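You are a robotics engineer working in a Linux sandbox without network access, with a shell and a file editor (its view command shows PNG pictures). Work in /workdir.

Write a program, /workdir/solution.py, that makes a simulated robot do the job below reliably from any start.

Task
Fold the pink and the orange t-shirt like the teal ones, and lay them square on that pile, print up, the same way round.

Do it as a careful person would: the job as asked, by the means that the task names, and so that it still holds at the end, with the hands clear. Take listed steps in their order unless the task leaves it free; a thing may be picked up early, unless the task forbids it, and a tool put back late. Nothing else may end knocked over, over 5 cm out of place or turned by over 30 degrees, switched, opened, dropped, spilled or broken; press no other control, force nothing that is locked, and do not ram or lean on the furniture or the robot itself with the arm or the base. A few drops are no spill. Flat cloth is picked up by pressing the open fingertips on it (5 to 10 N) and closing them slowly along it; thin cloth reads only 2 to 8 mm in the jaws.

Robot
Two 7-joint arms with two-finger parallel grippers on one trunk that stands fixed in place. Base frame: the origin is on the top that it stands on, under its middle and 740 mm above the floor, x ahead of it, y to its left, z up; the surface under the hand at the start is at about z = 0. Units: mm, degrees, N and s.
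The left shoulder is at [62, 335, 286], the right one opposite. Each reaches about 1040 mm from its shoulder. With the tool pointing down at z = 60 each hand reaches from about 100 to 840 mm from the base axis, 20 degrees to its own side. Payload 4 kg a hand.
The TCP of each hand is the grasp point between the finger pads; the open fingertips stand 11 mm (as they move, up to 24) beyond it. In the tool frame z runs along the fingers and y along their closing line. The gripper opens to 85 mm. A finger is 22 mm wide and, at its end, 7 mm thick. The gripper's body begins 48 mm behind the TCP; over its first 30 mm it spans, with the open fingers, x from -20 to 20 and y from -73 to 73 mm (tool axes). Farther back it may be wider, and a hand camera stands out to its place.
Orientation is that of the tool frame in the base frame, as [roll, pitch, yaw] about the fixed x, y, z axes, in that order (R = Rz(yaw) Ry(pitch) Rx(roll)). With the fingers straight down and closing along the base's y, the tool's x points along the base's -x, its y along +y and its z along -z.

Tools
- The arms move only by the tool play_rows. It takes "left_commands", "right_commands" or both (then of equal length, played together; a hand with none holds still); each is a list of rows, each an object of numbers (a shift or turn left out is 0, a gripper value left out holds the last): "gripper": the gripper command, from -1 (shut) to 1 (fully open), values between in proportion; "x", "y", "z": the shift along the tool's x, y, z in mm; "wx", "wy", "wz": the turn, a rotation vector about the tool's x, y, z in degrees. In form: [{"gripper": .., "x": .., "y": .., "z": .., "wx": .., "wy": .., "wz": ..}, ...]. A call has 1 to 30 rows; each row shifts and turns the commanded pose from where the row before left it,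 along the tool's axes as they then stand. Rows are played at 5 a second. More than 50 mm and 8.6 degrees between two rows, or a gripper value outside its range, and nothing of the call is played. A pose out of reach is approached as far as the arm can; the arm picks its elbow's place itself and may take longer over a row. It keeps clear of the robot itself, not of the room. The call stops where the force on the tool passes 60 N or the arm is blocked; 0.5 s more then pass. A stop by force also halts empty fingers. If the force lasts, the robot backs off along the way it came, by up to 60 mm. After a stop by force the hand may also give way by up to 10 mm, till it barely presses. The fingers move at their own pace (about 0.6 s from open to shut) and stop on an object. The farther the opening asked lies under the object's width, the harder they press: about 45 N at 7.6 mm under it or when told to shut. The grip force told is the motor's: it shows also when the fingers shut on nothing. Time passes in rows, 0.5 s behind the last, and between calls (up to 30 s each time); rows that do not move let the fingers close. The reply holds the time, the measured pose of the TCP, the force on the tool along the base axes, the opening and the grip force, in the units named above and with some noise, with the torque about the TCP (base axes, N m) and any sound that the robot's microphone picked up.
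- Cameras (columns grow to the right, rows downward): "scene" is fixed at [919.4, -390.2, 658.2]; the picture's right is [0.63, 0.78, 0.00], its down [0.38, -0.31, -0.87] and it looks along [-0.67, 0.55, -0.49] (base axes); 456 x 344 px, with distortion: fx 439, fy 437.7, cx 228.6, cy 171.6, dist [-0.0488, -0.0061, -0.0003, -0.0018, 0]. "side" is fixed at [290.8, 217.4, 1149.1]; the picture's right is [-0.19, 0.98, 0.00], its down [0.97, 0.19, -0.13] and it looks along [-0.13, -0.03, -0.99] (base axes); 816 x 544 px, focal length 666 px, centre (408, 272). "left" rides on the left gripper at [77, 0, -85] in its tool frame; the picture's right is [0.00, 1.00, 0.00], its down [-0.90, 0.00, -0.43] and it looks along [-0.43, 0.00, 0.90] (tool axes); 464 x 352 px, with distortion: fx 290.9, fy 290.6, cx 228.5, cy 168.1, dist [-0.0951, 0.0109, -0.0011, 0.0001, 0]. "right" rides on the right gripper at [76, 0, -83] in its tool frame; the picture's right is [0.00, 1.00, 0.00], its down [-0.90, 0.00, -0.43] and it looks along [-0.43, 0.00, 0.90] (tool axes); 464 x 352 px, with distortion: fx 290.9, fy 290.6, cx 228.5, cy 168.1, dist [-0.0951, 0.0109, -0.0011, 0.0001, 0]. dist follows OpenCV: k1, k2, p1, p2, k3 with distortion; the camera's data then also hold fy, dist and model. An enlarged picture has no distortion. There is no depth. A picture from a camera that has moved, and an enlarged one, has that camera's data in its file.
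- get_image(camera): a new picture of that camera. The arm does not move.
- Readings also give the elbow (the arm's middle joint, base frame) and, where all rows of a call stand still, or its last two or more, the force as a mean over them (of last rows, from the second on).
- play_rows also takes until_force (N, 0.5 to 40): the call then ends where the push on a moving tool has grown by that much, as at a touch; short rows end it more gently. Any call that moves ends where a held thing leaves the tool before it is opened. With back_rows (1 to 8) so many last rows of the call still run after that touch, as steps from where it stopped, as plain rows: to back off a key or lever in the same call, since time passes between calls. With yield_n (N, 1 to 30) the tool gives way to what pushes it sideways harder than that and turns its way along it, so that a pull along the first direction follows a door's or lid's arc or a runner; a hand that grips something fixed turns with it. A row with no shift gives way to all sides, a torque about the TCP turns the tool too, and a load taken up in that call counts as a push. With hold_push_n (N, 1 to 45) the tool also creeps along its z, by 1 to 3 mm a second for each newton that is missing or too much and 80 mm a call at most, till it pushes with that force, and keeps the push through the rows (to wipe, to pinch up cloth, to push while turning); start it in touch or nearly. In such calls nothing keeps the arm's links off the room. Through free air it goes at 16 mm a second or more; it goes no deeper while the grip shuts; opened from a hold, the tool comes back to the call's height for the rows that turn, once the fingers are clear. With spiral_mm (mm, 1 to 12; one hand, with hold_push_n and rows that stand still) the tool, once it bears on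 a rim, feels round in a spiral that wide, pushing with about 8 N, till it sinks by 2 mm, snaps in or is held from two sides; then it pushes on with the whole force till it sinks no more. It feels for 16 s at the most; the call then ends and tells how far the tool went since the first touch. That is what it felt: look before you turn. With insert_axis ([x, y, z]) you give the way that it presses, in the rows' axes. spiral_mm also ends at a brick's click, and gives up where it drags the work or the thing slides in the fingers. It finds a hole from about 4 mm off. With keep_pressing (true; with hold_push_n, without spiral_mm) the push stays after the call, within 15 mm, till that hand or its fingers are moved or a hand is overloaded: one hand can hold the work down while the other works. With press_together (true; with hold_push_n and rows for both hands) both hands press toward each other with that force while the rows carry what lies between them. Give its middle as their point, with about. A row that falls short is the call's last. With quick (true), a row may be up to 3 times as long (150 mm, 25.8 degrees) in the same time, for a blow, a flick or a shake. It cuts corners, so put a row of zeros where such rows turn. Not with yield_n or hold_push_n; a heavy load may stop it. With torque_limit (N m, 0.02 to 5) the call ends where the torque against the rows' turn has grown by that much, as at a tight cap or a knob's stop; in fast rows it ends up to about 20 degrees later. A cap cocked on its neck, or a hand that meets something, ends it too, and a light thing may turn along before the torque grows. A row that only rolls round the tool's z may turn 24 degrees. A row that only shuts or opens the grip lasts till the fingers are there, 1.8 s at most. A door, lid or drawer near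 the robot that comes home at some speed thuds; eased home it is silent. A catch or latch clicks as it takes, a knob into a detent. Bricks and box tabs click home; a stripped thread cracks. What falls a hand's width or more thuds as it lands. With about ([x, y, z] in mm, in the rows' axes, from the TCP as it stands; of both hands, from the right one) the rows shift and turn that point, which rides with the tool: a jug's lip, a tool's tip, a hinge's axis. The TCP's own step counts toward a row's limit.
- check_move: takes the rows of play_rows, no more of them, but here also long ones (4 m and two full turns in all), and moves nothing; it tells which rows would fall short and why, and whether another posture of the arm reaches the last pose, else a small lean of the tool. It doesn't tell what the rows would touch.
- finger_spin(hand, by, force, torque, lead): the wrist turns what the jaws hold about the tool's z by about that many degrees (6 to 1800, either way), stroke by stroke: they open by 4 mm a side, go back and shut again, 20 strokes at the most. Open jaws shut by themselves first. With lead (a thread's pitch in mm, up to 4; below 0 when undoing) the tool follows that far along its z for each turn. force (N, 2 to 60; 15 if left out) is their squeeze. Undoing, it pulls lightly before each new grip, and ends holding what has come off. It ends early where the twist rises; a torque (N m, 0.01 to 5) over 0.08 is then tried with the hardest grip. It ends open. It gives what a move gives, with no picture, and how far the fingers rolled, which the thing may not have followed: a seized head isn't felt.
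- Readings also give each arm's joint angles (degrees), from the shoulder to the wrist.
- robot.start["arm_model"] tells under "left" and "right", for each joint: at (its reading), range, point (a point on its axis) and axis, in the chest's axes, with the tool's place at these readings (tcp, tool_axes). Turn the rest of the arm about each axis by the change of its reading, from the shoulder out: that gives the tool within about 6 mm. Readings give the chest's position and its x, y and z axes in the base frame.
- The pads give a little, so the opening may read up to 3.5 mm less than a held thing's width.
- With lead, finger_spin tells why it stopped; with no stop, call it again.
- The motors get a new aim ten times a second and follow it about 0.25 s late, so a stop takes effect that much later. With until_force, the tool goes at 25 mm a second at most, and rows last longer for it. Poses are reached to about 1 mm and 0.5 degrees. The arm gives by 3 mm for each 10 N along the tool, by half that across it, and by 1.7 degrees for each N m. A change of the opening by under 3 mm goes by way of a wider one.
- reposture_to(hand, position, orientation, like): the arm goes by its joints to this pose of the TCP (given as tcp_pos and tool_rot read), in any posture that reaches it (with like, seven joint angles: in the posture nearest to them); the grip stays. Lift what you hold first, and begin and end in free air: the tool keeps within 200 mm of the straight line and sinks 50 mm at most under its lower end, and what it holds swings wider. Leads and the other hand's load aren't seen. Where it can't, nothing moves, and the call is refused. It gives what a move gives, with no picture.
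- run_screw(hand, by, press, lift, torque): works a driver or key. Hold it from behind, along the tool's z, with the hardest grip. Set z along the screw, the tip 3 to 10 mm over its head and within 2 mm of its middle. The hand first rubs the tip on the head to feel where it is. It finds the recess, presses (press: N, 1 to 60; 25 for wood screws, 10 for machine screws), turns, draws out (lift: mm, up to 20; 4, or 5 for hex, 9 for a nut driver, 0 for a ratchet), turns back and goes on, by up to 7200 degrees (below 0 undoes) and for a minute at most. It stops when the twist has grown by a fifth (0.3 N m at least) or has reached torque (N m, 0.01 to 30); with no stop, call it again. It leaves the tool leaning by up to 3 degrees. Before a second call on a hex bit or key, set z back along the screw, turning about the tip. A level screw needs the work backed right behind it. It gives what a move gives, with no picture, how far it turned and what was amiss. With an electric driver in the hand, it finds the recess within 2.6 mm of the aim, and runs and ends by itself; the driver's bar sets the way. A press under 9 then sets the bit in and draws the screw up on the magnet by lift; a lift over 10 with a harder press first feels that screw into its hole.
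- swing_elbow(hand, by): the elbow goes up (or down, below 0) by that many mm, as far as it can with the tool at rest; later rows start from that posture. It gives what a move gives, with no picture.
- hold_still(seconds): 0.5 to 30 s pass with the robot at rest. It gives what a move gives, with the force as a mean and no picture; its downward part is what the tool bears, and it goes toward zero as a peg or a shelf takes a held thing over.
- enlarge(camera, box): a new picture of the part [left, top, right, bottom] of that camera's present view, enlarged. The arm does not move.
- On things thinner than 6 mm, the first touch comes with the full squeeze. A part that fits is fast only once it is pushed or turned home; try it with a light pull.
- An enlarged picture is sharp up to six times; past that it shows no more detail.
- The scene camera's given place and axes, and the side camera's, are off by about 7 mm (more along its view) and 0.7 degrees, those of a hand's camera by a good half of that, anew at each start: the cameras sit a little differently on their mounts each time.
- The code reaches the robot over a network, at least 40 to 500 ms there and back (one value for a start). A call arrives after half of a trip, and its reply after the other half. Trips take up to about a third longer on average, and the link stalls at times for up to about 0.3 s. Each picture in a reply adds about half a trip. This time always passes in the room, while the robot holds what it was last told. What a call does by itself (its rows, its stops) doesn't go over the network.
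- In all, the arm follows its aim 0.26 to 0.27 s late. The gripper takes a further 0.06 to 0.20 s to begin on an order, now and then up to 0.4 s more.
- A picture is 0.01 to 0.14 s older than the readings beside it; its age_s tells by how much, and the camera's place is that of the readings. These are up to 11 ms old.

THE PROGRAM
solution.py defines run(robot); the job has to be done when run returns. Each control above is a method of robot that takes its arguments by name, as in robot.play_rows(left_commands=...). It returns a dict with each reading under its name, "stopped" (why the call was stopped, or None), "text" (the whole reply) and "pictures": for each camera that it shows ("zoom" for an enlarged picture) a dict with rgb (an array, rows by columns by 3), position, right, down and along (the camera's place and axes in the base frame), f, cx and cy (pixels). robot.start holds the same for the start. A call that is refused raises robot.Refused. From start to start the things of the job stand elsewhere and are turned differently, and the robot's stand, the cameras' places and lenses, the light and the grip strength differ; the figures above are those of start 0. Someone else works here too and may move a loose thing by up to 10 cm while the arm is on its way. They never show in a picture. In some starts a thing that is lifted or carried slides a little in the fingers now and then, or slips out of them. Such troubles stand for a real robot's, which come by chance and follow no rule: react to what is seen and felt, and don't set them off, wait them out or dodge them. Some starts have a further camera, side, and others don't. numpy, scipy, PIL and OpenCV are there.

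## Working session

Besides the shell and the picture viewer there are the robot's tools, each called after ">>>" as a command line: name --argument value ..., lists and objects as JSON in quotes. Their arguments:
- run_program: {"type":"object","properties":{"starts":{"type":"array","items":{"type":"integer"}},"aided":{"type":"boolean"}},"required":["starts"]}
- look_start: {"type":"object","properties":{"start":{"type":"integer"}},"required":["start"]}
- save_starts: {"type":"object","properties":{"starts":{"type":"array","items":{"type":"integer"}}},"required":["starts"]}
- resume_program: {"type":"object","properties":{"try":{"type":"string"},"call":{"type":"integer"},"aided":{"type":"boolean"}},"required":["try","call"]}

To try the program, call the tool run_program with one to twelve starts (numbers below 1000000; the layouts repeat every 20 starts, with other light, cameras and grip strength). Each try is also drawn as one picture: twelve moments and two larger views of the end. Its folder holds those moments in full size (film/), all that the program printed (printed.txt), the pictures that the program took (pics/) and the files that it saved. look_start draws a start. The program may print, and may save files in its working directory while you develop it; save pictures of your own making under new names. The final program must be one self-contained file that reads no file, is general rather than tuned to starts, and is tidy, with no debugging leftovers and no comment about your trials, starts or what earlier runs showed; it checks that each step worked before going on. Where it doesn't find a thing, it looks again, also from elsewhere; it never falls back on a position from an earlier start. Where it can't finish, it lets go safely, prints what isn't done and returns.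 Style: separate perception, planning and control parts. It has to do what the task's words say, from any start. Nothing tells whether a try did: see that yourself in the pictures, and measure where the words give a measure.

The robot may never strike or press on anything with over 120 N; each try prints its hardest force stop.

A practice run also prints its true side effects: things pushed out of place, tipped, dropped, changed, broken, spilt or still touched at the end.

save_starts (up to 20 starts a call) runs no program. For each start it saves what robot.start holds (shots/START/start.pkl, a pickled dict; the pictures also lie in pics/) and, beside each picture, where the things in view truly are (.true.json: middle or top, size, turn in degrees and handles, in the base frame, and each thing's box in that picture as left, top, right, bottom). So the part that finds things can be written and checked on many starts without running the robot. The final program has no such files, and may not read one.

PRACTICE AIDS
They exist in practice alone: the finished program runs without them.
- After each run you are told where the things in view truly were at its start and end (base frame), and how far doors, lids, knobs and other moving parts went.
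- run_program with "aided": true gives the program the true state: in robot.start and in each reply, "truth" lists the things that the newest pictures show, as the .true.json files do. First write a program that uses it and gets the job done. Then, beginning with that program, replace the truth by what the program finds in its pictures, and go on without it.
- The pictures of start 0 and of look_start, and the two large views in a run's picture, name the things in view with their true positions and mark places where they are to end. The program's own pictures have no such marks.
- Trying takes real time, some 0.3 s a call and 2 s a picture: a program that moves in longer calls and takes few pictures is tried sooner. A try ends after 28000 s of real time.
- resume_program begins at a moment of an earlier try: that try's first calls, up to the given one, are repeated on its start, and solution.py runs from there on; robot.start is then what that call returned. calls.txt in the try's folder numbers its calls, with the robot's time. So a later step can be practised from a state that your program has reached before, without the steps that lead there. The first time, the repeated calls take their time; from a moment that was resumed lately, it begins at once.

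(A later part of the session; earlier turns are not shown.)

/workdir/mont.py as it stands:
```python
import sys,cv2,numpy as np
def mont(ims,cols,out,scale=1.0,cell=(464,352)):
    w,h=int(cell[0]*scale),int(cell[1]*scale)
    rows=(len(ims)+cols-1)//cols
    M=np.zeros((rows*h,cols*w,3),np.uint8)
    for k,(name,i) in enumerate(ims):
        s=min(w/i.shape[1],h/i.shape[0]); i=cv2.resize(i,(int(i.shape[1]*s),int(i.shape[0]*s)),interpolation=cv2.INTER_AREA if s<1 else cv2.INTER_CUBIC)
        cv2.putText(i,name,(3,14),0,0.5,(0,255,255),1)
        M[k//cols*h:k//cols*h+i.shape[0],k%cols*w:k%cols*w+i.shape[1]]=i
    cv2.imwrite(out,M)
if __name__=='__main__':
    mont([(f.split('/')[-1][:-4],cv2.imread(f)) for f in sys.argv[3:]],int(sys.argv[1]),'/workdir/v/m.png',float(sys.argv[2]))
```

```bash
cd /workdir && sed -n 420,1000p main.py
```

```text
    paths = {h: [] for h in HANDS}
    for middle, angle, span, z in stations:
        beside_base = middle[1] > 400 and middle[0] < 200
        rots = carry_rots(angle, lean, 6 + beside_base * np.clip(0.35 * (560 - middle[1]), 0, 25))
        for h, s in SIDE.items():
            paths[h].append(Pose.by_tip(at(middle - s * span / 2 * unit(angle), z), rots[h]))
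    return paths


class Carry:
    """The way of a pinched pack round the left arm's base and down onto the pile, sagging between the hands."""

    def __init__(self, pack, pinches, target, height):
        f = pack.frame
        span = distance(pinches["left"].spot, pinches["right"].spot)
        middle = (pinches["left"].spot + pinches["right"].spot) / 2
        goal, angle = target.point(*f.local(middle)), target.angle + TRIM_TURN
        near = span - SLACK
        sag = np.sqrt(span ** 2 - near ** 2) / 2
        top = height + sag + 100
        self.lift = carry_paths([(middle + 20 * f.u, f.angle, near, sag + 45), (middle + [50, 20], f.angle - 5, near, top)], 5)
        self.legs = [carry_paths([(np.array(xy), way, near, top) for xy, way in leg]) for leg in (
            [((430, 170), -40), ((430, 400), -60)], [((330, 570), -50)], [(target.point(150, 35), angle - 25)], [(goal, angle)])]
        self.lower = carry_paths([(goal, angle, near, height + sag + 32), (goal, angle, (span + near) / 2, height + 0.7 * sag + 19),
                                  (goal, angle, span + STRETCH, height + 21)], 5)
        self.leave = [Pose([330, 330, 220 + height], tool(70, 35, 90)), Pose([400, 50, 280], tool(40, 10, 90)), rest_pose("right")]


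def release_path(pose, width=26.0):
    """Open on the spot and draw the fingers out along their length."""
    out = pose.moved(-45 * pose.rot[:, 2], width)
    return [pose.moved(0.2 * k * UP, width) for k in (1, 2, 3)] + [out, out.moved(50 * UP)]


def withdrawal_path(hand, pose):
    rest = rest_pose(hand)
    return [Pose(at(pose.pos[:2] + [70, 15 * SIDE[hand]], max(pose.pos[2], 170)), blend(pose.rot, rest.rot, 0.3)), rest]


def stroke_path(pose, outward, length, upright=0.0):
    """Open, and draw the inner finger outward over the pinched lip so that it lies down."""
    out = at(unit(outward), 0)
    end = Pose.by_tip(pose.tip + (14 + length) * out + 3 * UP, leant(pose.rot, upright, outward), 28)
    return [pose.moved(3 * out, 14), pose.moved(9 * out, 28), pose.moved(14 * out, 28),
            end, end.moved(40 * UP), end.moved(90 * UP - 10 * out)]


# ------------------------------------------------------------------- control
class Arms:
    """Moves both arms, and raises Trouble where one is stopped or falls short."""

    def __init__(self, robot):
        self.robot, self.state = robot, dict(robot.start)
        self.camera_error = {h: np.zeros(3) for h in HANDS}

    def call(self, name, **args):
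        try:
            reply = getattr(self.robot, name)(**args)
        except self.robot.Refused as refusal:
            raise Trouble(f"{name} was refused: {refusal}") from None
        self.state.update(reply)
        if reply.get("stopped"):
            raise Trouble(reply["stopped"])
        return reply

    def pose(self, hand):
        rot = Rotation.from_euler("xyz", self.state[hand + "_tool_rot"], degrees=True).as_matrix()
        return Pose(self.state[hand + "_tcp_pos"], rot)

    def width(self, hand):
        return self.state[hand + "_grip_width"]

    def rows(self, hand, poses):
        rows, last = [], self.pose(hand)
        for pose in poses:
            shift = last.rot.T @ (pose.pos - last.pos)
            turn = Rotation.from_matrix(last.rot.T @ pose.rot).as_rotvec(degrees=True)
            row = dict(zip(("x", "y", "z", "wx", "wy", "wz"), map(float, (*shift, *turn))))
            if pose.width is not None:
                row["gripper"] = float(np.clip(pose.width / 42.5 - 1, -1, 1))
            rows.append(row)
            last = pose
        return rows

    def subdivide(self, paths, step):
        last, fine = {h: self.pose(h) for h in paths}, {h: [] for h in paths}
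        for poses in zip(*paths.values()):
            goal = dict(zip(paths, poses))
            turn = max(np.degrees(Rotation.from_matrix(last[h].rot.T @ goal[h].rot).magnitude()) for h in paths)
            shift = max(distance(goal[h].pos, last[h].pos) for h in paths)
            count = int(np.ceil(max(1, shift / step, turn / 8.0) - 0.05))
            for h in paths:
                fine[h] += [Pose(last[h].pos + t * (goal[h].pos - last[h].pos), blend(last[h].rot, goal[h].rot, t), goal[h].width)
                            for t in np.arange(1, count + 1) / count]
            last = goal
        return fine

    def move(self, paths, step=45.0):
        """Take the hands through their equally long lists of poses together, `step` mm a row at most."""
        while any(paths.values()):
            fine = self.subdivide(paths, step)
            self.call("play_rows", **{h + "_commands": self.rows(h, fine[h][:30]) for h in fine})
            for h in fine:
                if distance(self.pose(h).pos, fine[h][:30][-1].pos) > 30:
                    raise Trouble(f"the {h} hand can't reach its place")
            paths = {h: fine[h][30:] for h in fine}

    def reposture(self, hand, pose):
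        """Go to a pose in free air, in the plain elbow-up posture if there is a way to it."""
        goal = dict(hand=hand, position=pose.pos.tolist(), orientation=Rotation.from_matrix(pose.rot).as_euler("xyz", degrees=True).tolist())
        try:
            self.call("reposture_to", **goal, like=elbow_up(hand, pose))
        except Trouble:
            self.call("reposture_to", **goal)

    def ready(self, goals):
        """Take empty hands to poses in free air, first the hand that makes room for the other."""
        def room(h):
            return SIDE[h] * (goals[h].pos[1] - self.pose(h).pos[1])

        for h in sorted(goals, key=room, reverse=True):
            self.reposture(h, goals[h])

    def home(self):
        self.ready({h: rest_pose(h) for h in HANDS})

    def withdraw(self):
        """Take empty hands up and then apart, each to its own side."""
        self.move({h: withdrawal_path(h, self.pose(h)) for h in HANDS})

    def raise_elbow(self, hand):
        self.call("swing_elbow", hand=hand, by=200)

    def view(self, hand, z):
        pic = dict(self.call("get_image", camera=hand)["pictures"][hand])
        pic["position"] = np.asarray(pic["position"]) - self.pose(hand).rot @ self.camera_error[hand]
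        return TopView(pic, z)

    def view_from(self, hand, pose, z):
        """A view from that pose, with the fingers open and out of the way."""
        self.reposture(hand, pose)
        self.move({hand: [pose] * 3})
        return self.view(hand, z)

    def calibrate(self, hand, xy):
        """Two views from one place, a quarter turn apart, show how the camera sits askew on its mount."""
        views = [self.view_from(hand, view_pose(xy, yaw=yaw), 10) for yaw in (90.0, 0.0)]
        error = np.linalg.solve([[1, 1], [-1, 1]], shift_between(*views, xy, 110, 25))
        self.camera_error[hand] = view_pose(xy).rot.T @ at(error, 0)
        return self.view(hand, 10)

    def close_on(self, pinches):
        """Press the open fingertips on the cloth and close them along it, the inner one staying on its spot."""
        self.move({h: [p.pose(25)] for h, p in pinches.items()})
        self.move({h: [p.pose(8), p.pose(3)] for h, p in pinches.items()}, step=10)
        self.call("play_rows", **{h + "_commands": [{"z": 0.0}] * 2 for h in pinches}, hold_push_n=7)
        paths = {}
        for h, p in pinches.items():
            off = self.pose(h).pos - p.pose(0).pos
            paths[h] = [p.pose(-1, width).moved(off, width) for width in np.linspace(p.width, 0, 9)[1:]]
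        self.move(paths)

    def pinch(self, pinches):
        """Pinch, and again deeper with a hand that stays empty."""
        for _ in range(3):
            self.close_on(pinches)
            pinches = {h: p for h, p in pinches.items() if self.width(h) < EMPTY}
            if not pinches:
                return
            self.move({h: [self.pose(h).moved(3 * UP, 12), self.pose(h).moved(20 * UP, 20)] for h in pinches})
            for p in pinches.values():
                p.deepen(9)
        raise Trouble("the fingers caught no cloth")

    def check_held(self):
        for h in HANDS:
            if self.width(h) < EMPTY / 2:
                raise Trouble(f"it slipped from the {h} hand")

    def release(self):
        self.move({h: release_path(self.pose(h)) for h in HANDS}, step=20)

    def let_go(self):
        """Set down on the table what the hands hold, open them and take them out of the way."""
        def set_down():
            held = [h for h in HANDS if self.width(h) < 12]
            tips = {h: self.pose(h).tip for h in held}
            back = max([0] + [tip[0] - 380 for tip in tips.values() if tip[2] > 100])
            self.move({h: [self.pose(h).moved([-back, 0, min(100 - tips[h][2], 0)])] for h in held}, step=30)

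        for stage in (set_down, self.release, self.home):
            try:
                stage()
            except Trouble as trouble:
                print(f"While letting go: {trouble}.")


# ------------------------------------------------------------------- the job
class Sighting:
    def __init__(self, view, colour, outline):
        self.view, self.colour, self.outline = view, colour, outline

    def pack(self):
        return Pack(self.view, self.colour, self.outline)


class Job:
    """The steps of the job, each checked by a look before the next begins."""

    def __init__(self, robot):
        self.arms = Arms(robot)
        self.places = {}        # where each colour was last seen
        self.doubted = []       # pinch spots at which a close look didn't show the expected edge
        self.ledge = None       # x of the table's front edge
        self.model = None       # the top teal shirt
        self.top = None         # the pile's top shirt and its colour
        self.top_colour = "teal"
        self.target = None      # where a shirt lies square on the pile
        self.height = 35.0

    def prepare(self):
        self.arms.home()
        for hand, xy in zip(HANDS, LOOKOUTS):
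            view = self.arms.calibrate(hand, xy)
            self.arms.reposture(hand, rest_pose(hand))
            for colour in (*SHIRTS, "teal"):
                outline = view.outline(colour)
                if outline is not None:
                    self.places.setdefault(colour, middle_of(outline))
        self.ledge = view.table_edge()
        self.model = self.top = self.look_at_pile("teal")
        self.target = self.model.frame

    # Looking

    def look_from(self, xy, z, hand=None):
        hand = hand or ("left" if xy[1] > 100 else "right")
        self.arms.ready({h: rest_pose(h) for h in HANDS if h != hand and distance(self.arms.pose(h).pos, rest_pose(h).pos) > 20})
        return self.arms.view_from(hand, view_pose((np.clip(xy[0], 280, 330), xy[1])), z)

    def find(self, colour, z=5, hand=None):
        """Look for a shirt where it was last seen, then from elsewhere, and at last from right above it."""
        for xy in ([self.places[colour]] if colour in self.places else []) + list(LOOKOUTS):
            view = self.look_from(xy, z, hand)
            outline, hand = view.outline(colour), None
            if outline is not None and abs(middle_of(outline)[1] - xy[1]) > 90:
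                view = self.look_from(middle_of(outline), z)
                outline = view.outline(colour)
            if outline is not None:
                self.places[colour] = middle_of(outline)
                return Sighting(view, colour, outline)
        raise Trouble(f"the {colour} shirt is nowhere to be seen")

    def look_at_pile(self, colour):
        """Measure the pile's height and the rectangle of its top shirt."""
        for _ in range(3):
            if colour not in self.places:
                self.find(colour, self.height)
            xy = self.places.pop(colour)
            views = [self.arms.view_from("left", view_pose(xy + [ahead, 0], 440, lean=12), self.height) for ahead in (190, 50)]
            self.arms.reposture("left", rest_pose("left"))
            outline = views[1].outline(colour)
            if outline is not None:
                self.places[colour] = middle_of(outline)
                if distance(middle_of(outline), xy) < 60:
                    self.height = height_at(*views, middle_of(outline) + [25, 0])
                    view = TopView(views[1].pic, self.height)
                    return Pack(view, colour, view.outline(colour))
        raise Trouble("the pile can't be made out")

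    # Handling

    def grasp(self, colour, pinches, hover=80):
        """Go over the pinches' spots, see that the shirt still lies as it did, and pinch."""
        self.arms.move({h: [p.pose(hover)] for h, p in pinches.items()})
        for h, p in pinches.items():
            if all(distance(p.spot, spot) > 12 for spot in self.doubted) and not p.finds_edge(self.arms.view(h, 8), colour):
                self.doubted.append(p.spot)
                raise Trouble("it doesn't lie where it did")
        self.arms.pinch(pinches)

    def spread(self, seen):
        arms = self.arms
        pinches = hem_pinches(find_hem(seen.outline))
        arms.ready({h: p.pose(160) for h, p in pinches.items()})
        self.grasp(seen.colour, pinches)
        arms.move(hang_paths({h: arms.pose(h) for h in HANDS}), step=38)
        self.places[seen.colour] = BENCH
        arms.check_held()
        arms.move(lay_paths(self.ledge), step=38)
        arms.release()
        arms.withdraw()

    def fold_side(self, seen, own, width, height):
        """Fold in the side next to the hand `own`, so that the shirt is left `width` wide."""
        arms, shape, s = self.arms, Shape(seen.outline), SIDE[own]
        other = HANDS[own == "left"]
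        pinches = side_pinches(shape, own, other)
        arms.ready({own: Pose([420, s * 210, 180], tool(0)), other: Pose([220, -s * 30, 180], tool(0))})
        self.grasp(seen.colour, pinches)
        line = s * (width - shape.width / 2)
        arms.move({h: side_path(shape, p, arms.pose(h), line, height if h == own else 12) for h, p in pinches.items()})
        arms.release()
        arms.withdraw()

    def fold_in_half(self, seen):
        arms, strip = self.arms, Shape(seen.outline, 0.75)
        pinches = shoulder_pinches(strip, self.ledge)
        arms.ready({h: Pose([420, s * 150, 180], tool(75 * s)) for h, s in SIDE.items()})
        self.grasp(seen.colour, pinches)
        arms.move(halving_paths(strip, pinches), step=30)
        arms.move({h: stroke_path(arms.pose(h), strip.frame.angle + 180, 15) for h in HANDS}, step=14)
        arms.withdraw()

    def peek(self, colour, pinch):
        down = self.arms.pose("left")
        self.arms.move({"left": [down.moved(at(-10 * pinch.out, 35)), down.moved(at(-45 * pinch.out, 85))]}, step=22)
        return self.arms.view("left", 3)

    def carry(self, seen, strip_length):
        arms, pack = self.arms, seen.pack()
        self.follow_pile()
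        pinches = pack_pinches(pack, strip_length)
        arms.ready({"left": Pose([240, 50, 170], tool(75)), "right": Pose([430, -130, 170], tool(80, 25, 100))})
        self.grasp(seen.colour, pinches)
        if PEEK:
            self.peek(seen.colour, pinches["left"])
        way = Carry(pack, pinches, self.target, self.height)
        arms.move(way.lift, step=22)
        arms.check_held()
        for leg in way.legs:
            arms.move(leg, step=35)
            arms.raise_elbow("left")
        self.places[seen.colour] = self.target.origin
        arms.move(way.lower, step=14)
        arms.move({"left": stroke_path(arms.pose("left"), self.target.angle + 180, COMB, 12),
                   "right": stroke_path(arms.pose("right"), self.target.angle, COMB)}, step=14)
        arms.move({"right": way.leave})

    def follow_pile(self):
        """Look at the pile anew, and let the target go along if it has been moved."""
        before, now = self.top.frame, self.look_at_pile(self.top_colour)
        if distance(before.origin, now.frame.origin) > 8:
            self.target = Frame(now.frame.point(*before.local(self.target.origin)), self.target.angle + now.frame.angle - before.angle)
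        self.top = now

    # Checking

    def until(self, state, is_done, step, seen, z=5, hand=None):
        """Do a step and look, until the shirt is in that state."""
        for _ in range(TRIES):
            if is_done(seen):
                break
            try:
                step(seen)
            except Trouble as trouble:
                print(f"The {seen.colour} shirt: {trouble}.")
                self.arms.let_go()
            seen = self.find(seen.colour, z, hand)
        if not is_done(seen):
            raise Trouble(f"it could not be {state}")
        print(f"The {seen.colour} shirt is {state}.")
        return seen

    def is_flat(self, seen):
        shape = Shape(seen.outline)
        return (shape.length > 1.8 * self.model.length and shape.width > 1.6 * self.model.width
                and abs(shape.frame.angle) < 20 and abs(shape.frame.origin[1]) < 110)

    def is_packed(self, seen):
        pack = seen.pack()
        return pack.print_up and pack.length < 1.25 * self.model.length and pack.widest < 1.4 * self.model.width

    def fold(self, colour):
        """Returns the folded shirt as seen, and its length before the last fold."""
        seen = self.until("spread flat", self.is_flat, self.spread, self.find(colour))
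        narrow = self.model.width
        for hand, width, height in (("left", (Shape(seen.outline).width + narrow) / 2, 14), ("right", narrow, 24)):
            seen = self.until(f"folded in at the {hand}", lambda now: Shape(now.outline).widest < width + 35,
                              lambda now: self.fold_side(now, hand, width, height), seen, z=8)
        length = Shape(seen.outline, 0.75).length
        return self.until("folded in half", self.is_packed, self.fold_in_half, seen, z=18, hand="left"), length

    def stack(self, seen, strip_length):
        colour = seen.colour
        for tries_left in reversed(range(TRIES)):
            try:
                self.carry(seen, strip_length)
                break
            except Trouble as trouble:
                print(f"The {colour} shirt: {trouble}.")
                self.arms.let_go()
                seen = self.find(colour, 18)
                if not tries_left or not self.is_packed(seen):
                    raise Trouble("it could not be carried to the pile") from None
        self.top, self.top_colour = self.look_at_pile(colour), colour
        off, turn = distance(self.top.frame.origin, self.target.origin), wrap(self.top.frame.angle - self.target.angle)
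        square = (self.top.print_up and off < 25 and abs(turn) < 12
                  and self.top.length < 1.2 * self.model.length and self.top.widest < 1.2 * self.model.widest)
        print(f"{'Done:' if square else 'Not done squarely:'} the {colour} shirt lies on the pile, "
              f"{self.top.length:.0f} x {self.top.width:.0f} mm (the teal one: {self.model.length:.0f} x {self.model.width:.0f}), "
              f"{off:.0f} mm off its middle and turned by {turn:.0f} degrees.")


def run(robot):
    job, waiting = Job(robot), list(SHIRTS)
    try:
        job.prepare()
        while waiting:
            job.stack(*job.fold(waiting[0]))
            waiting.pop(0)
    except Trouble as trouble:
        job.arms.let_go()
        print(f"Not done: the {' and the '.join(waiting)} shirt, as {trouble}.")
```

```bash
cd /workdir && cat devtail.py var.py summ.sh sheet.py; ls
```

```text
# ======== development wrapper
import time as _time, sys as _sys
_sys.path.insert(0,'/workdir')
from tools import drawgrid as _grid
_D=dict(n=0,calls=0,t0=_time.time(),arms=None)
np.set_printoptions(precision=1,suppress=True)
TRACE=False; LIMIT=5400; SCENE=True
def _stamp(): return f"{_D['arms'].state['time_s']:.0f}s/{_time.time()-_D['t0']:.0f}"
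def _save(v,colour,tag,centre=None,r=None):
    im=np.clip(v.rgb[:,:,::-1],0,255).astype(np.uint8).copy(); c=v.outline(colour); _D['n']+=1
    _grid(im,-200,540,-560,920,1.0)
    if c is not None:
        for p in (c-v.CORNER).astype(int)[::4]: im[p[0],p[1]]=(0,255,0)
        if centre is None: centre=middle_of(c); r=int(max(np.ptp(c,axis=0))/2+50)
    if centre is not None:
        m=(centre-v.CORNER).astype(int)
        im=cv2.copyMakeBorder(im,500,500,500,500,0)[m[0]+500-r:m[0]+500+r,m[1]+500-r:m[1]+500+r]
    cv2.imwrite(f"v{_D['n']:02d}_{tag}.png",im)
def _scene(tag):
    if SCENE: _D['n']+=1; cv2.imwrite(f"s{_D['n']:02d}_{tag}.png",_D['arms'].robot.get_image(camera='scene')['pictures']['scene']['rgb'][:,:,::-1])
def _wrap(cls,name):
    def deco(f):
        o=getattr(cls,name); setattr(cls,name,lambda self,*a,**k:f(o,self,*a,**k))
    return deco
@_wrap(Arms,'call')
def _(o,self,name,**k):
    _D['arms']=self; _D['calls']+=1
    if _D['calls']>900 or _time.time()-_D['t0']>LIMIT: raise RuntimeError('dev guard')
    try: return o(self,name,**k)
    except Trouble as t: print('  WARN',name,str(t)[:160]); raise
    finally:
        s=self.state
        if TRACE and name!='get_image': print(f"      {s['time_s']:.0f} {name[:4]+k.get('hand',' ')[0]}",*[f"|{h[0]} {np.round(s[h+'_tcp_pos']).astype(int).tolist()} e{np.round(s[h+'_elbow']).astype(int).tolist()} q{np.round(s[h+'_joint angles']).astype(int).tolist()}" for h in HANDS])
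@_wrap(Arms,'move')
def _(o,self,paths,**k):
    try: o(self,paths,**k)
    finally:
        for h in paths:
            m=distance(self.pose(h).pos,paths[h][-1].pos)
            if m>8: print('  MISS',h,round(m),paths[h][-1].pos.round(),self.state[h+'_joint angles'])
@_wrap(Arms,'calibrate')
def _(o,self,h,xy):
    v=o(self,h,xy); print('  camera',h,self.camera_error[h]); return v
@_wrap(Arms,'close_on')
def _(o,self,p):
    o(self,p); print(_stamp(),'pinched',*[f"{h[0]}{self.width(h)}({p[h].width:.0f})" for h in p])
@_wrap(Arms,'check_held')
def _(o,self):
    print(_stamp(),'held',*[self.width(h) for h in HANDS]); _scene('held'); o(self)
@_wrap(Pinch,'finds_edge')
def _(o,self,v,c):
    r=o(self,v,c)
    if not r: _save(v,c,'doubt',self.edge,80); print('  WARN doubt',self.edge,self.outward)
    return r
@_wrap(Job,'find')
def _(o,self,c,*a,**k):
    s=o(self,c,*a,**k); sh=Shape(s.outline); _save(s.view,c,'pack' if sh.length<270 and sh.width<240 else c)
    print(_stamp(),'seen',c,sh.frame.origin,f"{sh.frame.angle:.1f} L{sh.length:.0f} W{sh.width:.0f}/{sh.widest:.0f}"); return s
@_wrap(Pack,'__init__')
def _(o,self,v,c,out):
    o(self,v,c,out); self.view=v
@_wrap(Job,'look_at_pile')
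def _(o,self,c):
    p=o(self,c); tag='pile' if c==self.top_colour else 'result'
    if self.top is None or tag=='result': _save(p.view,c,tag,(self.target or p.frame).origin,170)
    print(_stamp(),tag,p.frame.origin,f"{p.frame.angle:.1f} {p.length:.0f}x{p.width:.0f}/{p.widest:.0f} h{self.height:.0f} up={p.print_up} ledge {self.ledge:.0f}"); return p
@_wrap(Job,'carry')
def _(o,self,seen,L):
    p=seen.pack(); print('  pack',p.frame.origin,f"{p.frame.angle:.1f} {p.length:.0f}x{p.width:.0f}/{p.widest:.0f} E{p.fold_end-p.collar_end:.0f} L{L:.0f}"); o(self,seen,L)
@_wrap(Job,'peek')
def _(o,self,c,p):
    v=o(self,c,p); _save(v,c,'peek',p.edge+[60,0],140); return v
_run=run
def run(robot):
    import os, re, contextlib
    k=int(re.search(r'start(\d+)',os.getcwd()).group(1))
    globals().update(VAR.get(k,{}))
    with open('log.txt','w',buffering=1) as f, contextlib.redirect_stdout(f):
        print('VAR',k,VAR.get(k),_time.strftime('%X'))
        try: (ENTRY if 'ENTRY' in globals() else _run)(robot)
        except Exception:
            import traceback; print('CRASH',traceback.format_exc()[-1500:])
LIMIT=5400
VAR={60:dict(TRACE=True),61:{},62:{},63:dict(PICK_THICK=6),
64:dict(HALF_TRIM=-6),65:dict(HALF_TRIM=-6,PICK_BITE=34),66:dict(HALF_TRIM=14),67:dict(HALF_TRIM=14,TRIM_TURN=4),
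68:dict(PEEK=False,SLACK=28),69:dict(PEEK=False,SLACK=28,TRIM_TURN=4),71:dict(PEEK=False,STRETCH=9),72:dict(PEEK=False,STRETCH=9,TRACE=True)}
r=$1; shift
for s in "$@"; do echo "== $s"; grep -vE "^      |camera|spread flat|folded in|seen .* \[.*L3[0-9][0-9] " runs/${r}_start$s/log.txt | sed -E 's/^[0-9]+s\/[0-9]+ //; s/ up=True//; s/ ledge [0-9]+//; s/seen (pink|orange) \[[^]]*\]//; s/pinched/P/; s/Done: the .*degrees./DONE/; s/  +/ /g' | cut -c1-110 | tr '\n' ';' | cut -c1-1500; echo; done
import sys,glob,cv2,re
from mont import mont
run=sys.argv[1]; starts=sys.argv[2].split(','); pat=sys.argv[3]; cell=int(sys.argv[4]) if len(sys.argv)>4 else 300
rows=[]
for s in starts:
    fs=sorted([f for f in glob.glob(f'/workdir/runs/{run}_start{s}/[vs][0-9]*.png') if re.search(pat,f.split('/')[-1])],key=lambda f:f.split('/')[-1][1:])
    rows.append([(s+':'+f.split('/')[-1][:-4],cv2.imread(f)) for f in fs])
import numpy as np
cols=int(sys.argv[5]) if len(sys.argv)>5 else max(map(len,rows))
ims=[]
for r in rows: ims+=r+([('',np.zeros((9,9,3),np.uint8))]*(-len(r)%cols) if len(sys.argv)<=6 else [])
mont(ims,cols,'/workdir/v/m.png',1,(cell,cell if 'v' in pat else int(cell*0.76)))
__pycache__
devtail.py
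dry.py
e.py
ext.py
kin.py
lib0.py
lib1.py
main.py
main_v1.py
main_v2.py
main_v3.py
main_v4.py
main_v5.py
mont.py
pics
runs
sheet.py
shots
solution.py
start0
summ.sh
tools.py
v
var.py
```

```bash
cd /workdir && python3 sheet.py 020 66,67,68,69,71,72 'v.*(pack|peek|result)' 290 7; bash summ.sh 020 60 61 62 63 64 65 66 67 68 69 71 72
```

```text
== 60
VAR 60 {'TRACE': True} 03:54:16;pile [ 11.5 545.1] 1.2 219x179/183 h30;P l2.5(38) r3.3(38);held 2.5 2.2; -0.3 L443 W319/321;P l2.8(44) r3.1(44); 1.4 L444 W243/247;P r3.7(44) l1.6(44); 1.9 L441 W184/185;P l6.8(46) r3.2(46); -2.3 L215 W180/183; pack [295.4 -3.2] 0.9 220x181/185 E211 L440;pile [ 11.7 546.2] 1.8 219x179/184 h31;P l2.2(52) r6.3(52);held 2.2 6.1;result [ 17. 543.5] 0.0 208x156/165 h69;DONE;P l3.9(38) r3.4(38);held 3.9 3.4; -0.4 L444 W328/329;P l2.8(44) r1.8(44); -0.0 L443 W247/248;P r5.6(44) l2.9(44); -0.9 L440 W173/174;P l7.0(46) r7.0(46); -2.5 L210 W173/179; pack [300.3 -3.5] -1.3 221x172/179 E205 L440;pile [ 17.9 541.6] 1.5 207x156/165 h69;P l2.9(52) r7.1(52);held 2.2 4.0;result [ 46.5 552.5] 0.0 237x153/165 h104 up=False;Not done squarely: the orange shirt lies on the pile, 237 x 153 mm (the teal one: 219 x 179), 36 mm off its mi;

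== 61
VAR 61 {} 03:55:02;pile [ 13.1 543.1] 2.0 220x180/183 h37;P l3.5(38) r2.5(38);held 3.5 2.5; -1.3 L444 W324/326;P l4.8(44) r4.2(44); -0.0 L440 W241/244;P r3.5(44) l2.3(44); 0.3 L436 W175/178;P l6.3(46) r6.6(46); 2.1 L216 W192/193; pack [295.9 -1.8] 1.8 223x191/194 E216 L436;pile [ 13.8 543.3] 1.8 219x178/183 h38;P l6.1(60) r6.1(52);held 3.7 4.0;result [ 20.5 540. ] 0.0 217x162/168 h76;DONE;P l2.3(38) r2.8(38);held 2.3 2.8; 1.0 L438 W318/320;P l5.2(44) r2.3(44); 1.5 L438 W241/242;P r3.8(44) l5.6(44); 1.1 L434 W175/177; WARN doubt [487. 73.3] 1.1170632022835605;The orange shirt: it doesn't lie where it did.; 0.5 L429 W173/175;P l6.2(46) r6.1(46); 7.0 L225 W180/186;P l8.2(46) r7.9(46); 14.2 L157 W177/186;P l8.0(46) r8.4(46); 12.8 L145 W180/186;

== 62
VAR 62 {} 03:54:38;pile [ 12.8 545.4] 1.8 219x179/184 h37;P l3.0(38) r2.7(38);held 3.0 2.7; -1.1 L439 W322/324;P l3.5(44) r4.2(44); -0.1 L438 W241/243;P r3.5(44) l2.9(44); -0.2 L439 W170/173;P l3.5(46) r2.6(46); -2.7 L217 W206/206; pack [296.1 4.2] -1.2 230x201/207 E219 L438;pile [ 13.3 545.6] 2.5 219x180/183 h38;P l4.2(64) r5.1(52);held 3.6 5.1;result [ 26. 540.] 0.0 212x176/182 h80;DONE;P l2.6(38) r3.3(38);held 2.6 3.3; -0.7 L438 W322/323;P l4.2(44) r2.4(44); -0.3 L436 W241/242;P r4.1(44) l3.9(44); -1.5 L434 W172/175; WARN doubt [487.1 50.7] -1.2319414775300324;The orange shirt: it doesn't lie where it did.; -0.9 L431 W171/173;P l3.8(46) r4.3(46); -0.1 L214 W186/191; pack [296.3 -4. ] -1.8 219x183/191 E212 L434;pile [ 25.1 539.2] -1.1 210x177/184 h79;P l2.3(54) r3.7(52);held 2.3 3.7;result [ 45.8 538.7] -166.7 225x156/176 h115;Not done squarely: the orange shirt lies on the pile, 225 x 156 mm (the teal one: 219 x 179), 34 mm off its mi;

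== 63
VAR 63 {'PICK_THICK': 6} 03:54:37;pile [ 11.5 543.7] 1.2 219x179/183 h34;P l3.2(38) r3.2(38);held 3.2 3.2; -1.4 L447 W325/327;P l5.4(44) r2.3(44); -0.8 L444 W245/246;P r5.2(44) l4.7(44); -0.4 L445 W173/174;P l3.5(46) r5.7(46); -1.6 L217 W188/189; pack [298.5 -1. ] 0.0 223x185/190 E216 L445;pile [ 11.7 544.5] 1.8 219x179/183 h34;P l2.2(52) r5.9(52);held 2.2 5.7;result [ 19.7 533.5] 4.6 223x153/160 h80;DONE;P l2.7(38) r3.1(38);held 2.7 3.1; -0.7 L444 W328/329;P l4.5(44) r2.9(44); 1.1 L443 W242/246;P r3.3(44) l2.2(44); 0.8 L438 W176/177;P l3.9(46) r5.7(46); 1.8 L211 W182/184;P l6.2(46) r6.7(46); -10.3 L141 W185/191;P l6.8(46) r7.3(46); -38.4 L179 W183/203;P l6.8(46) r7.4(46); -55.9 L197 W149/175;

== 64
VAR 64 {'HALF_TRIM': -6} 03:54:16;pile [ 10.3 544.5] 0.6 220x180/186 h33;P l2.6(38) r2.3(38); MISS right 8 [ 420. -148. 454.] [7.9, 15.8, -28.6, 64.3, 7.7, 102.1, 56.0];held 2.6 2.3; 0.6 L441 W321/324;P l5.6(44) r4.0(44); 1.8 L441 W244/247;P r5.7(44) l2.8(44); 3.1 L440 W183/184;P l5.9(46) r6.9(46); 3.5 L220 W181/183; pack [290. -0.5] 1.7 230x182/187 E220 L440;pile [ 10. 545.4] 1.2 220x180/184 h33;P l2.5(64) r5.8(52);held 2.5 5.6; MISS right 11 [103. 531. 71.] [77.6, 72.4, 2.3, 38.6, -48.3, 44.2, 32.8]; MISS right 9 [131. 534. 174.] [75.9, 68.4, 5.0, 31.1, -43.7, 54.6, 24.1];result [ 60.5 534. ] -171.7 231x143/169 h83;Not done squarely: the pink shirt lies on the pile, 231 x 143 mm (the teal one: 220 x 180), 51 mm off its midd;The orange shirt: its hem corners can't be made out.;The orange shirt: its hem corners can't be made out.;The orange shirt: its hem corners can't be made out.;The orange shirt: its hem corners can't be made out.;

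== 65
VAR 65 {'HALF_TRIM': -6, 'PICK_BITE': 34} 03:54:38;pile [ 11.2 547.7] 1.8 220x181/185 h30;P l3.3(38) r2.3(38);held 3.3 2.3; 1.4 L439 W314/317;P l3.1(44) r2.3(44); 1.8 L437 W242/247;P r3.8(44) l2.1(44); 1.3 L433 W175/183;P l6.0(46) r6.4(46); 3.0 L220 W174/178; pack [285.8 11. ] 1.0 226x180/183 E219 L433;pile [ 11.2 547.6] 1.8 220x181/185 h30;P l4.2(75) r6.1(52);held 4.2 3.8;result [ 18.5 547.4] -1.0 210x165/166 h66;DONE;P l3.3(38) r2.7(38);held 3.3 2.2; -1.6 L438 W323/324;P l3.1(44) r2.3(44); -0.1 L438 W245/248;P r6.0(44) l2.6(44); 0.0 L437 W174/177; WARN doubt [487. 52.8] -0.22831369613050778;The orange shirt: it doesn't lie where it did.; 0.1 L429 W172/175;P l6.2(46) r5.6(46); -1.3 L215 W191/200; pack [285.5 -5. ] 0.0 223x191/200 E214 L437;pile [ 20.6 547.8] -0.8 212x164/166 h66;P l2.6(61) r6.7(52);held 2.6 3.9;result [ 24.1 543.2] 6.3 213x170/173 h94 up=False;Not done squarely: the orange shirt lies on the pile, 213 x 170 mm (the teal one: 220 x 181), 14 mm off its mi;

== 66
VAR 66 {'HALF_TRIM': 14} 03:55:02;pile [ 12.6 546.5] 1.2 217x178/182 h31;P l1.7(38) r2.8(38);held 1.7 2.8; -3.2 L438 W317/320;P l2.5(44) r1.7(44); -3.5 L431 W243/244;P r6.1(44) l5.1(44); -4.9 L434 W172/175;P l3.7(49) r3.3(46); -5.7 L215 W184/186; pack [298.4 0. ] -5.4 223x184/190 E213 L435;pile [ 13. 547.] 1.2 218x178/181 h32;P l3.5(56) r6.8(52);held 3.5 6.4;result [ 13.3 544.4] -0.9 215x174/180 h65;DONE;P l4.0(38) r4.5(38);held 4.0 3.9; 0.7 L441 W326/326;P l2.9(44) r2.5(44); 1.3 L440 W243/247;P r6.3(44) l2.0(44); 0.9 L440 W172/175; WARN doubt [486.9 67.2] 1.0222262104533855;The orange shirt: it doesn't lie where it did.; 1.2 L429 W168/171;P l5.8(46) r3.0(46); 1.0 L209 W173/175;P l5.8(46) r8.4(46); -1.8 L131 W174/179;P l5.4(46) r6.7(46); -47.0 L179 W164/190;

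== 67
VAR 67 {'HALF_TRIM': 14, 'TRIM_TURN': 4} 03:55:03;pile [ 12.2 545. ] 1.8 220x179/184 h33;P l2.4(38) r2.7(38);held 2.4 2.7; -2.4 L440 W323/327;P l2.8(44) r5.2(44); -2.0 L440 W246/249;P r6.3(44) l2.5(44); -2.0 L439 W175/177;P l6.6(52) r6.0(48); -2.4 L214 W178/179; pack [305.1 -13.4] -1.9 223x177/180 E215 L439;pile [ 12.7 544.8] 1.8 219x178/182 h34;P l4.3(55) r7.1(52);held 3.5 4.3; MISS right 11 [ 470. -330. 260.] [37.8, 21.6, 52.0, 95.4, -17.6, 71.6, 18.1];result [ 16. 540.5] 3.0 216x161/164 h72;DONE;P l3.3(38) r2.5(38);held 3.3 2.5; 0.8 L442 W326/327;P l6.0(44) r2.4(44); 2.8 L443 W240/246;P r3.1(44) l3.7(44); 3.0 L442 W171/176;P l6.2(46) r6.6(46); 0.4 L209 W180/185; pack [304.9 -3.4] 2.4 213x180/186 E209 L442; WARN reposture_to reposture_to was refused: it found no way there; nothing moved;pile [ 15.4 540.7] 3.0 214x162/165 h71;P l7.3(52) r6.3(52);held 6.7 3.5;result [ 4.6 546.5] 1.8 205x159/162 h99 up=False;Not done squarely: the orange shirt lies on the pile, 205 x 159 mm (the teal one: 220 x 179), 8 mm off its mid;

== 68
VAR 68 {'PEEK': False, 'SLACK': 28} 03:54:15;pile [ 12.7 545.1] 1.8 219x178/182 h40;P l2.2(38) r3.0(38);held 2.2 3.0; -2.0 L440 W318/320;P l5.0(44) r4.0(44); -1.2 L436 W245/248;P r3.4(44) l2.6(44); -1.3 L433 W179/181;P l6.2(52) r5.5(46); -1.7 L219 W184/186; pack [290.3 2.2] -3.0 227x184/187 E216 L433;pile [ 13.2 544.9] 1.8 218x178/182 h41;P l3.1(63) r6.4(52);held 2.8 5.9;result [ 54.5 538.5] 0.0 237x147/159 h90;Not done squarely: the pink shirt lies on the pile, 237 x 147 mm (the teal one: 219 x 178), 42 mm off its midd;P l2.8(38) r2.4(38);held 2.8 2.4; -0.1 L444 W327/328;P l3.0(44) r2.1(44); 0.3 L438 W244/246;P r5.2(44) l3.9(44); -1.0 L436 W170/174; WARN doubt [496.1 61.1] -0.762737942697966;The orange shirt: it doesn't lie where it did.; -0.9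 L430 W169/170;P l4.0(46) r5.3(46); 5.1 L226 W199/204; pack [291. 7.] 0.0 232x197/204 E219 L436;pile [ 68.4 536.3] 1.5 255x145/159 h91;P l4.3(66) r4.7(52);held 3.9 4.4;result [ 43. 541.] 0.0 214x145/156 h123 up=False;Not done squarely: the orange shirt lies on the pile, 214 x 145 mm (the teal one: 219 x 178), 17 mm off its mi;

== 69
VAR 69 {'PEEK': False, 'SLACK': 28, 'TRIM_TURN': 4} 03:55:06;pile [ 12.8 545.5] 1.8 219x180/185 h37;P l2.8(38) r3.1(38);held 2.8 3.1; -0.8 L437 W318/320;P l2.7(44) r3.8(44); 1.1 L439 W242/245;P r5.4(44) l2.0(44); 1.8 L435 W184/185;P l5.5(46) r5.2(46); 3.2 L220 W190/192; pack [290.8 6.8] 0.7 227x189/194 E219 L435;pile [ 13.7 545.5] 1.8 219x180/184 h38;P l4.0(67) r5.7(52);held 3.4 3.5;result [ 23.7 539.3] 1.0 205x155/161 h82;DONE;P l2.7(38) r3.0(38);held 2.7 2.9; 0.9 L441 W325/326;P l4.0(44) r2.4(44); 1.7 L441 W244/246;P r2.6(44) l2.3(44); 1.9 L436 W170/172; WARN doubt [481.9 68.8] 1.5681164848586824;The orange shirt: it doesn't lie where it did.; 1.7 L431 W169/170;P l5.8(46) r4.2(46); 1.4 L213 W177/178;P l4.3(46) r7.9(46); 7.8 L138 W174/179;P l5.6(46) r6.6(46); -38.1 L183 W165/190;

== 71
VAR 71 {'PEEK': False, 'STRETCH': 9} 03:54:16;pile [ 12.5 544.5] 1.2 219x179/182 h31;P l2.9(38) r2.4(38);held 2.9 2.4; -0.5 L435 W319/320;P l2.9(44) r3.8(44); 0.3 L434 W237/239;P r3.9(44) l1.8(44); 0.7 L432 W177/179;P l5.3(46) r4.8(46); -0.1 L213 W188/191; pack [295. -12.5] 0.0 220x186/191 E207 L432;pile [ 13. 544.6] 1.2 218x178/182 h31;P l3.7(52) r4.5(52);held 3.7 4.5;result [ 23. 539.5] 0.0 212x164/169 h73;DONE;P l2.8(38) r2.4(38);held 2.8 2.4; -0.9 L435 W319/320;P l4.8(44) r2.9(44); -0.1 L433 W242/243;P r4.1(44) l2.7(44); -0.7 L429 W175/177; WARN doubt [482. 52.8] -0.19261299345903926;The orange shirt: it doesn't lie where it did.; -0.6 L427 W175/176;P l4.5(46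) r4.2(46); MISS left 9 [470. 330. 260.] [-14.7, 18.1, -20.6, 94.1, 6.7, 69.1, -7.2]; 15.0 L233 W199/200;P l7.4(46) r6.6(46); 47.6 L195 W168/192; pack [230.5 8.3] 181.6 136x199/208 E126 L430;pile [ 21.2 537.2] -2.6 205x165/173 h74; WARN play_rows stopped in row 16 (right hand): the force on the tool passed its limit at 64 N (the readings a; MISS left 45 [295. 7. 106.] [14.5, 27.0, -34.3, 120.0, 2.5, 35.3, -9.8]; MISS right 120 [176. 19. 108.] [85.8, 23.9, 3.5, 129.7, 49.5, 43.0, -159.6];The orange shirt: stopped in row 16 (right hand): the force on the tool passed its limit at 64 N (the readings; 47.3 L193 W165/187; pack [231.7 6.4] 181.8 134x196/206 E125 L430;pile [ 21.5 538.5] 0.0 209x164/169 h74; WARN play_rows stopped in row 16 (left hand): the force on the tool passed its limit at 65 N (the readings ar; MISS left

== 72
VAR 72 {'PEEK': False, 'STRETCH': 9, 'TRACE': True} 03:54:40;pile [ 12. 494.9] 1.2 220x181/185 h37;P l2.0(38) r3.5(38);held 2.0 3.5; -0.6 L438 W322/324;P l2.6(44) r1.9(44); -0.4 L437 W248/251;P r5.6(44) l3.0(44); -2.0 L438 W170/173;P l6.3(46) r6.5(46); -1.1 L215 W172/175; pack [287.5 -9. ] 0.0 225x177/182 E210 L437;pile [ 11.6 495.1] 2.0 221x180/183 h38;P l2.5(52) r7.7(52);held 2.5 3.9;result [ 20.9 494.1] -4.3 193x149/154 h91;DONE;P l2.3(38) r4.1(38);held 2.3 4.1; 0.4 L438 W322/324;P l5.2(44) r2.2(44); 0.7 L435 W242/243;P r3.1(44) l2.3(44); 0.9 L432 W170/174;P l6.1(46) r3.2(46); 4.2 L220 W183/186;P l7.2(46) r8.0(46); 46.8 L190 W164/195;P l5.8(46) r6.5(46); 15.2 L140 W177/186;P l3.0(46) r6.3(46); 12.0 L141 W181/188;
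```

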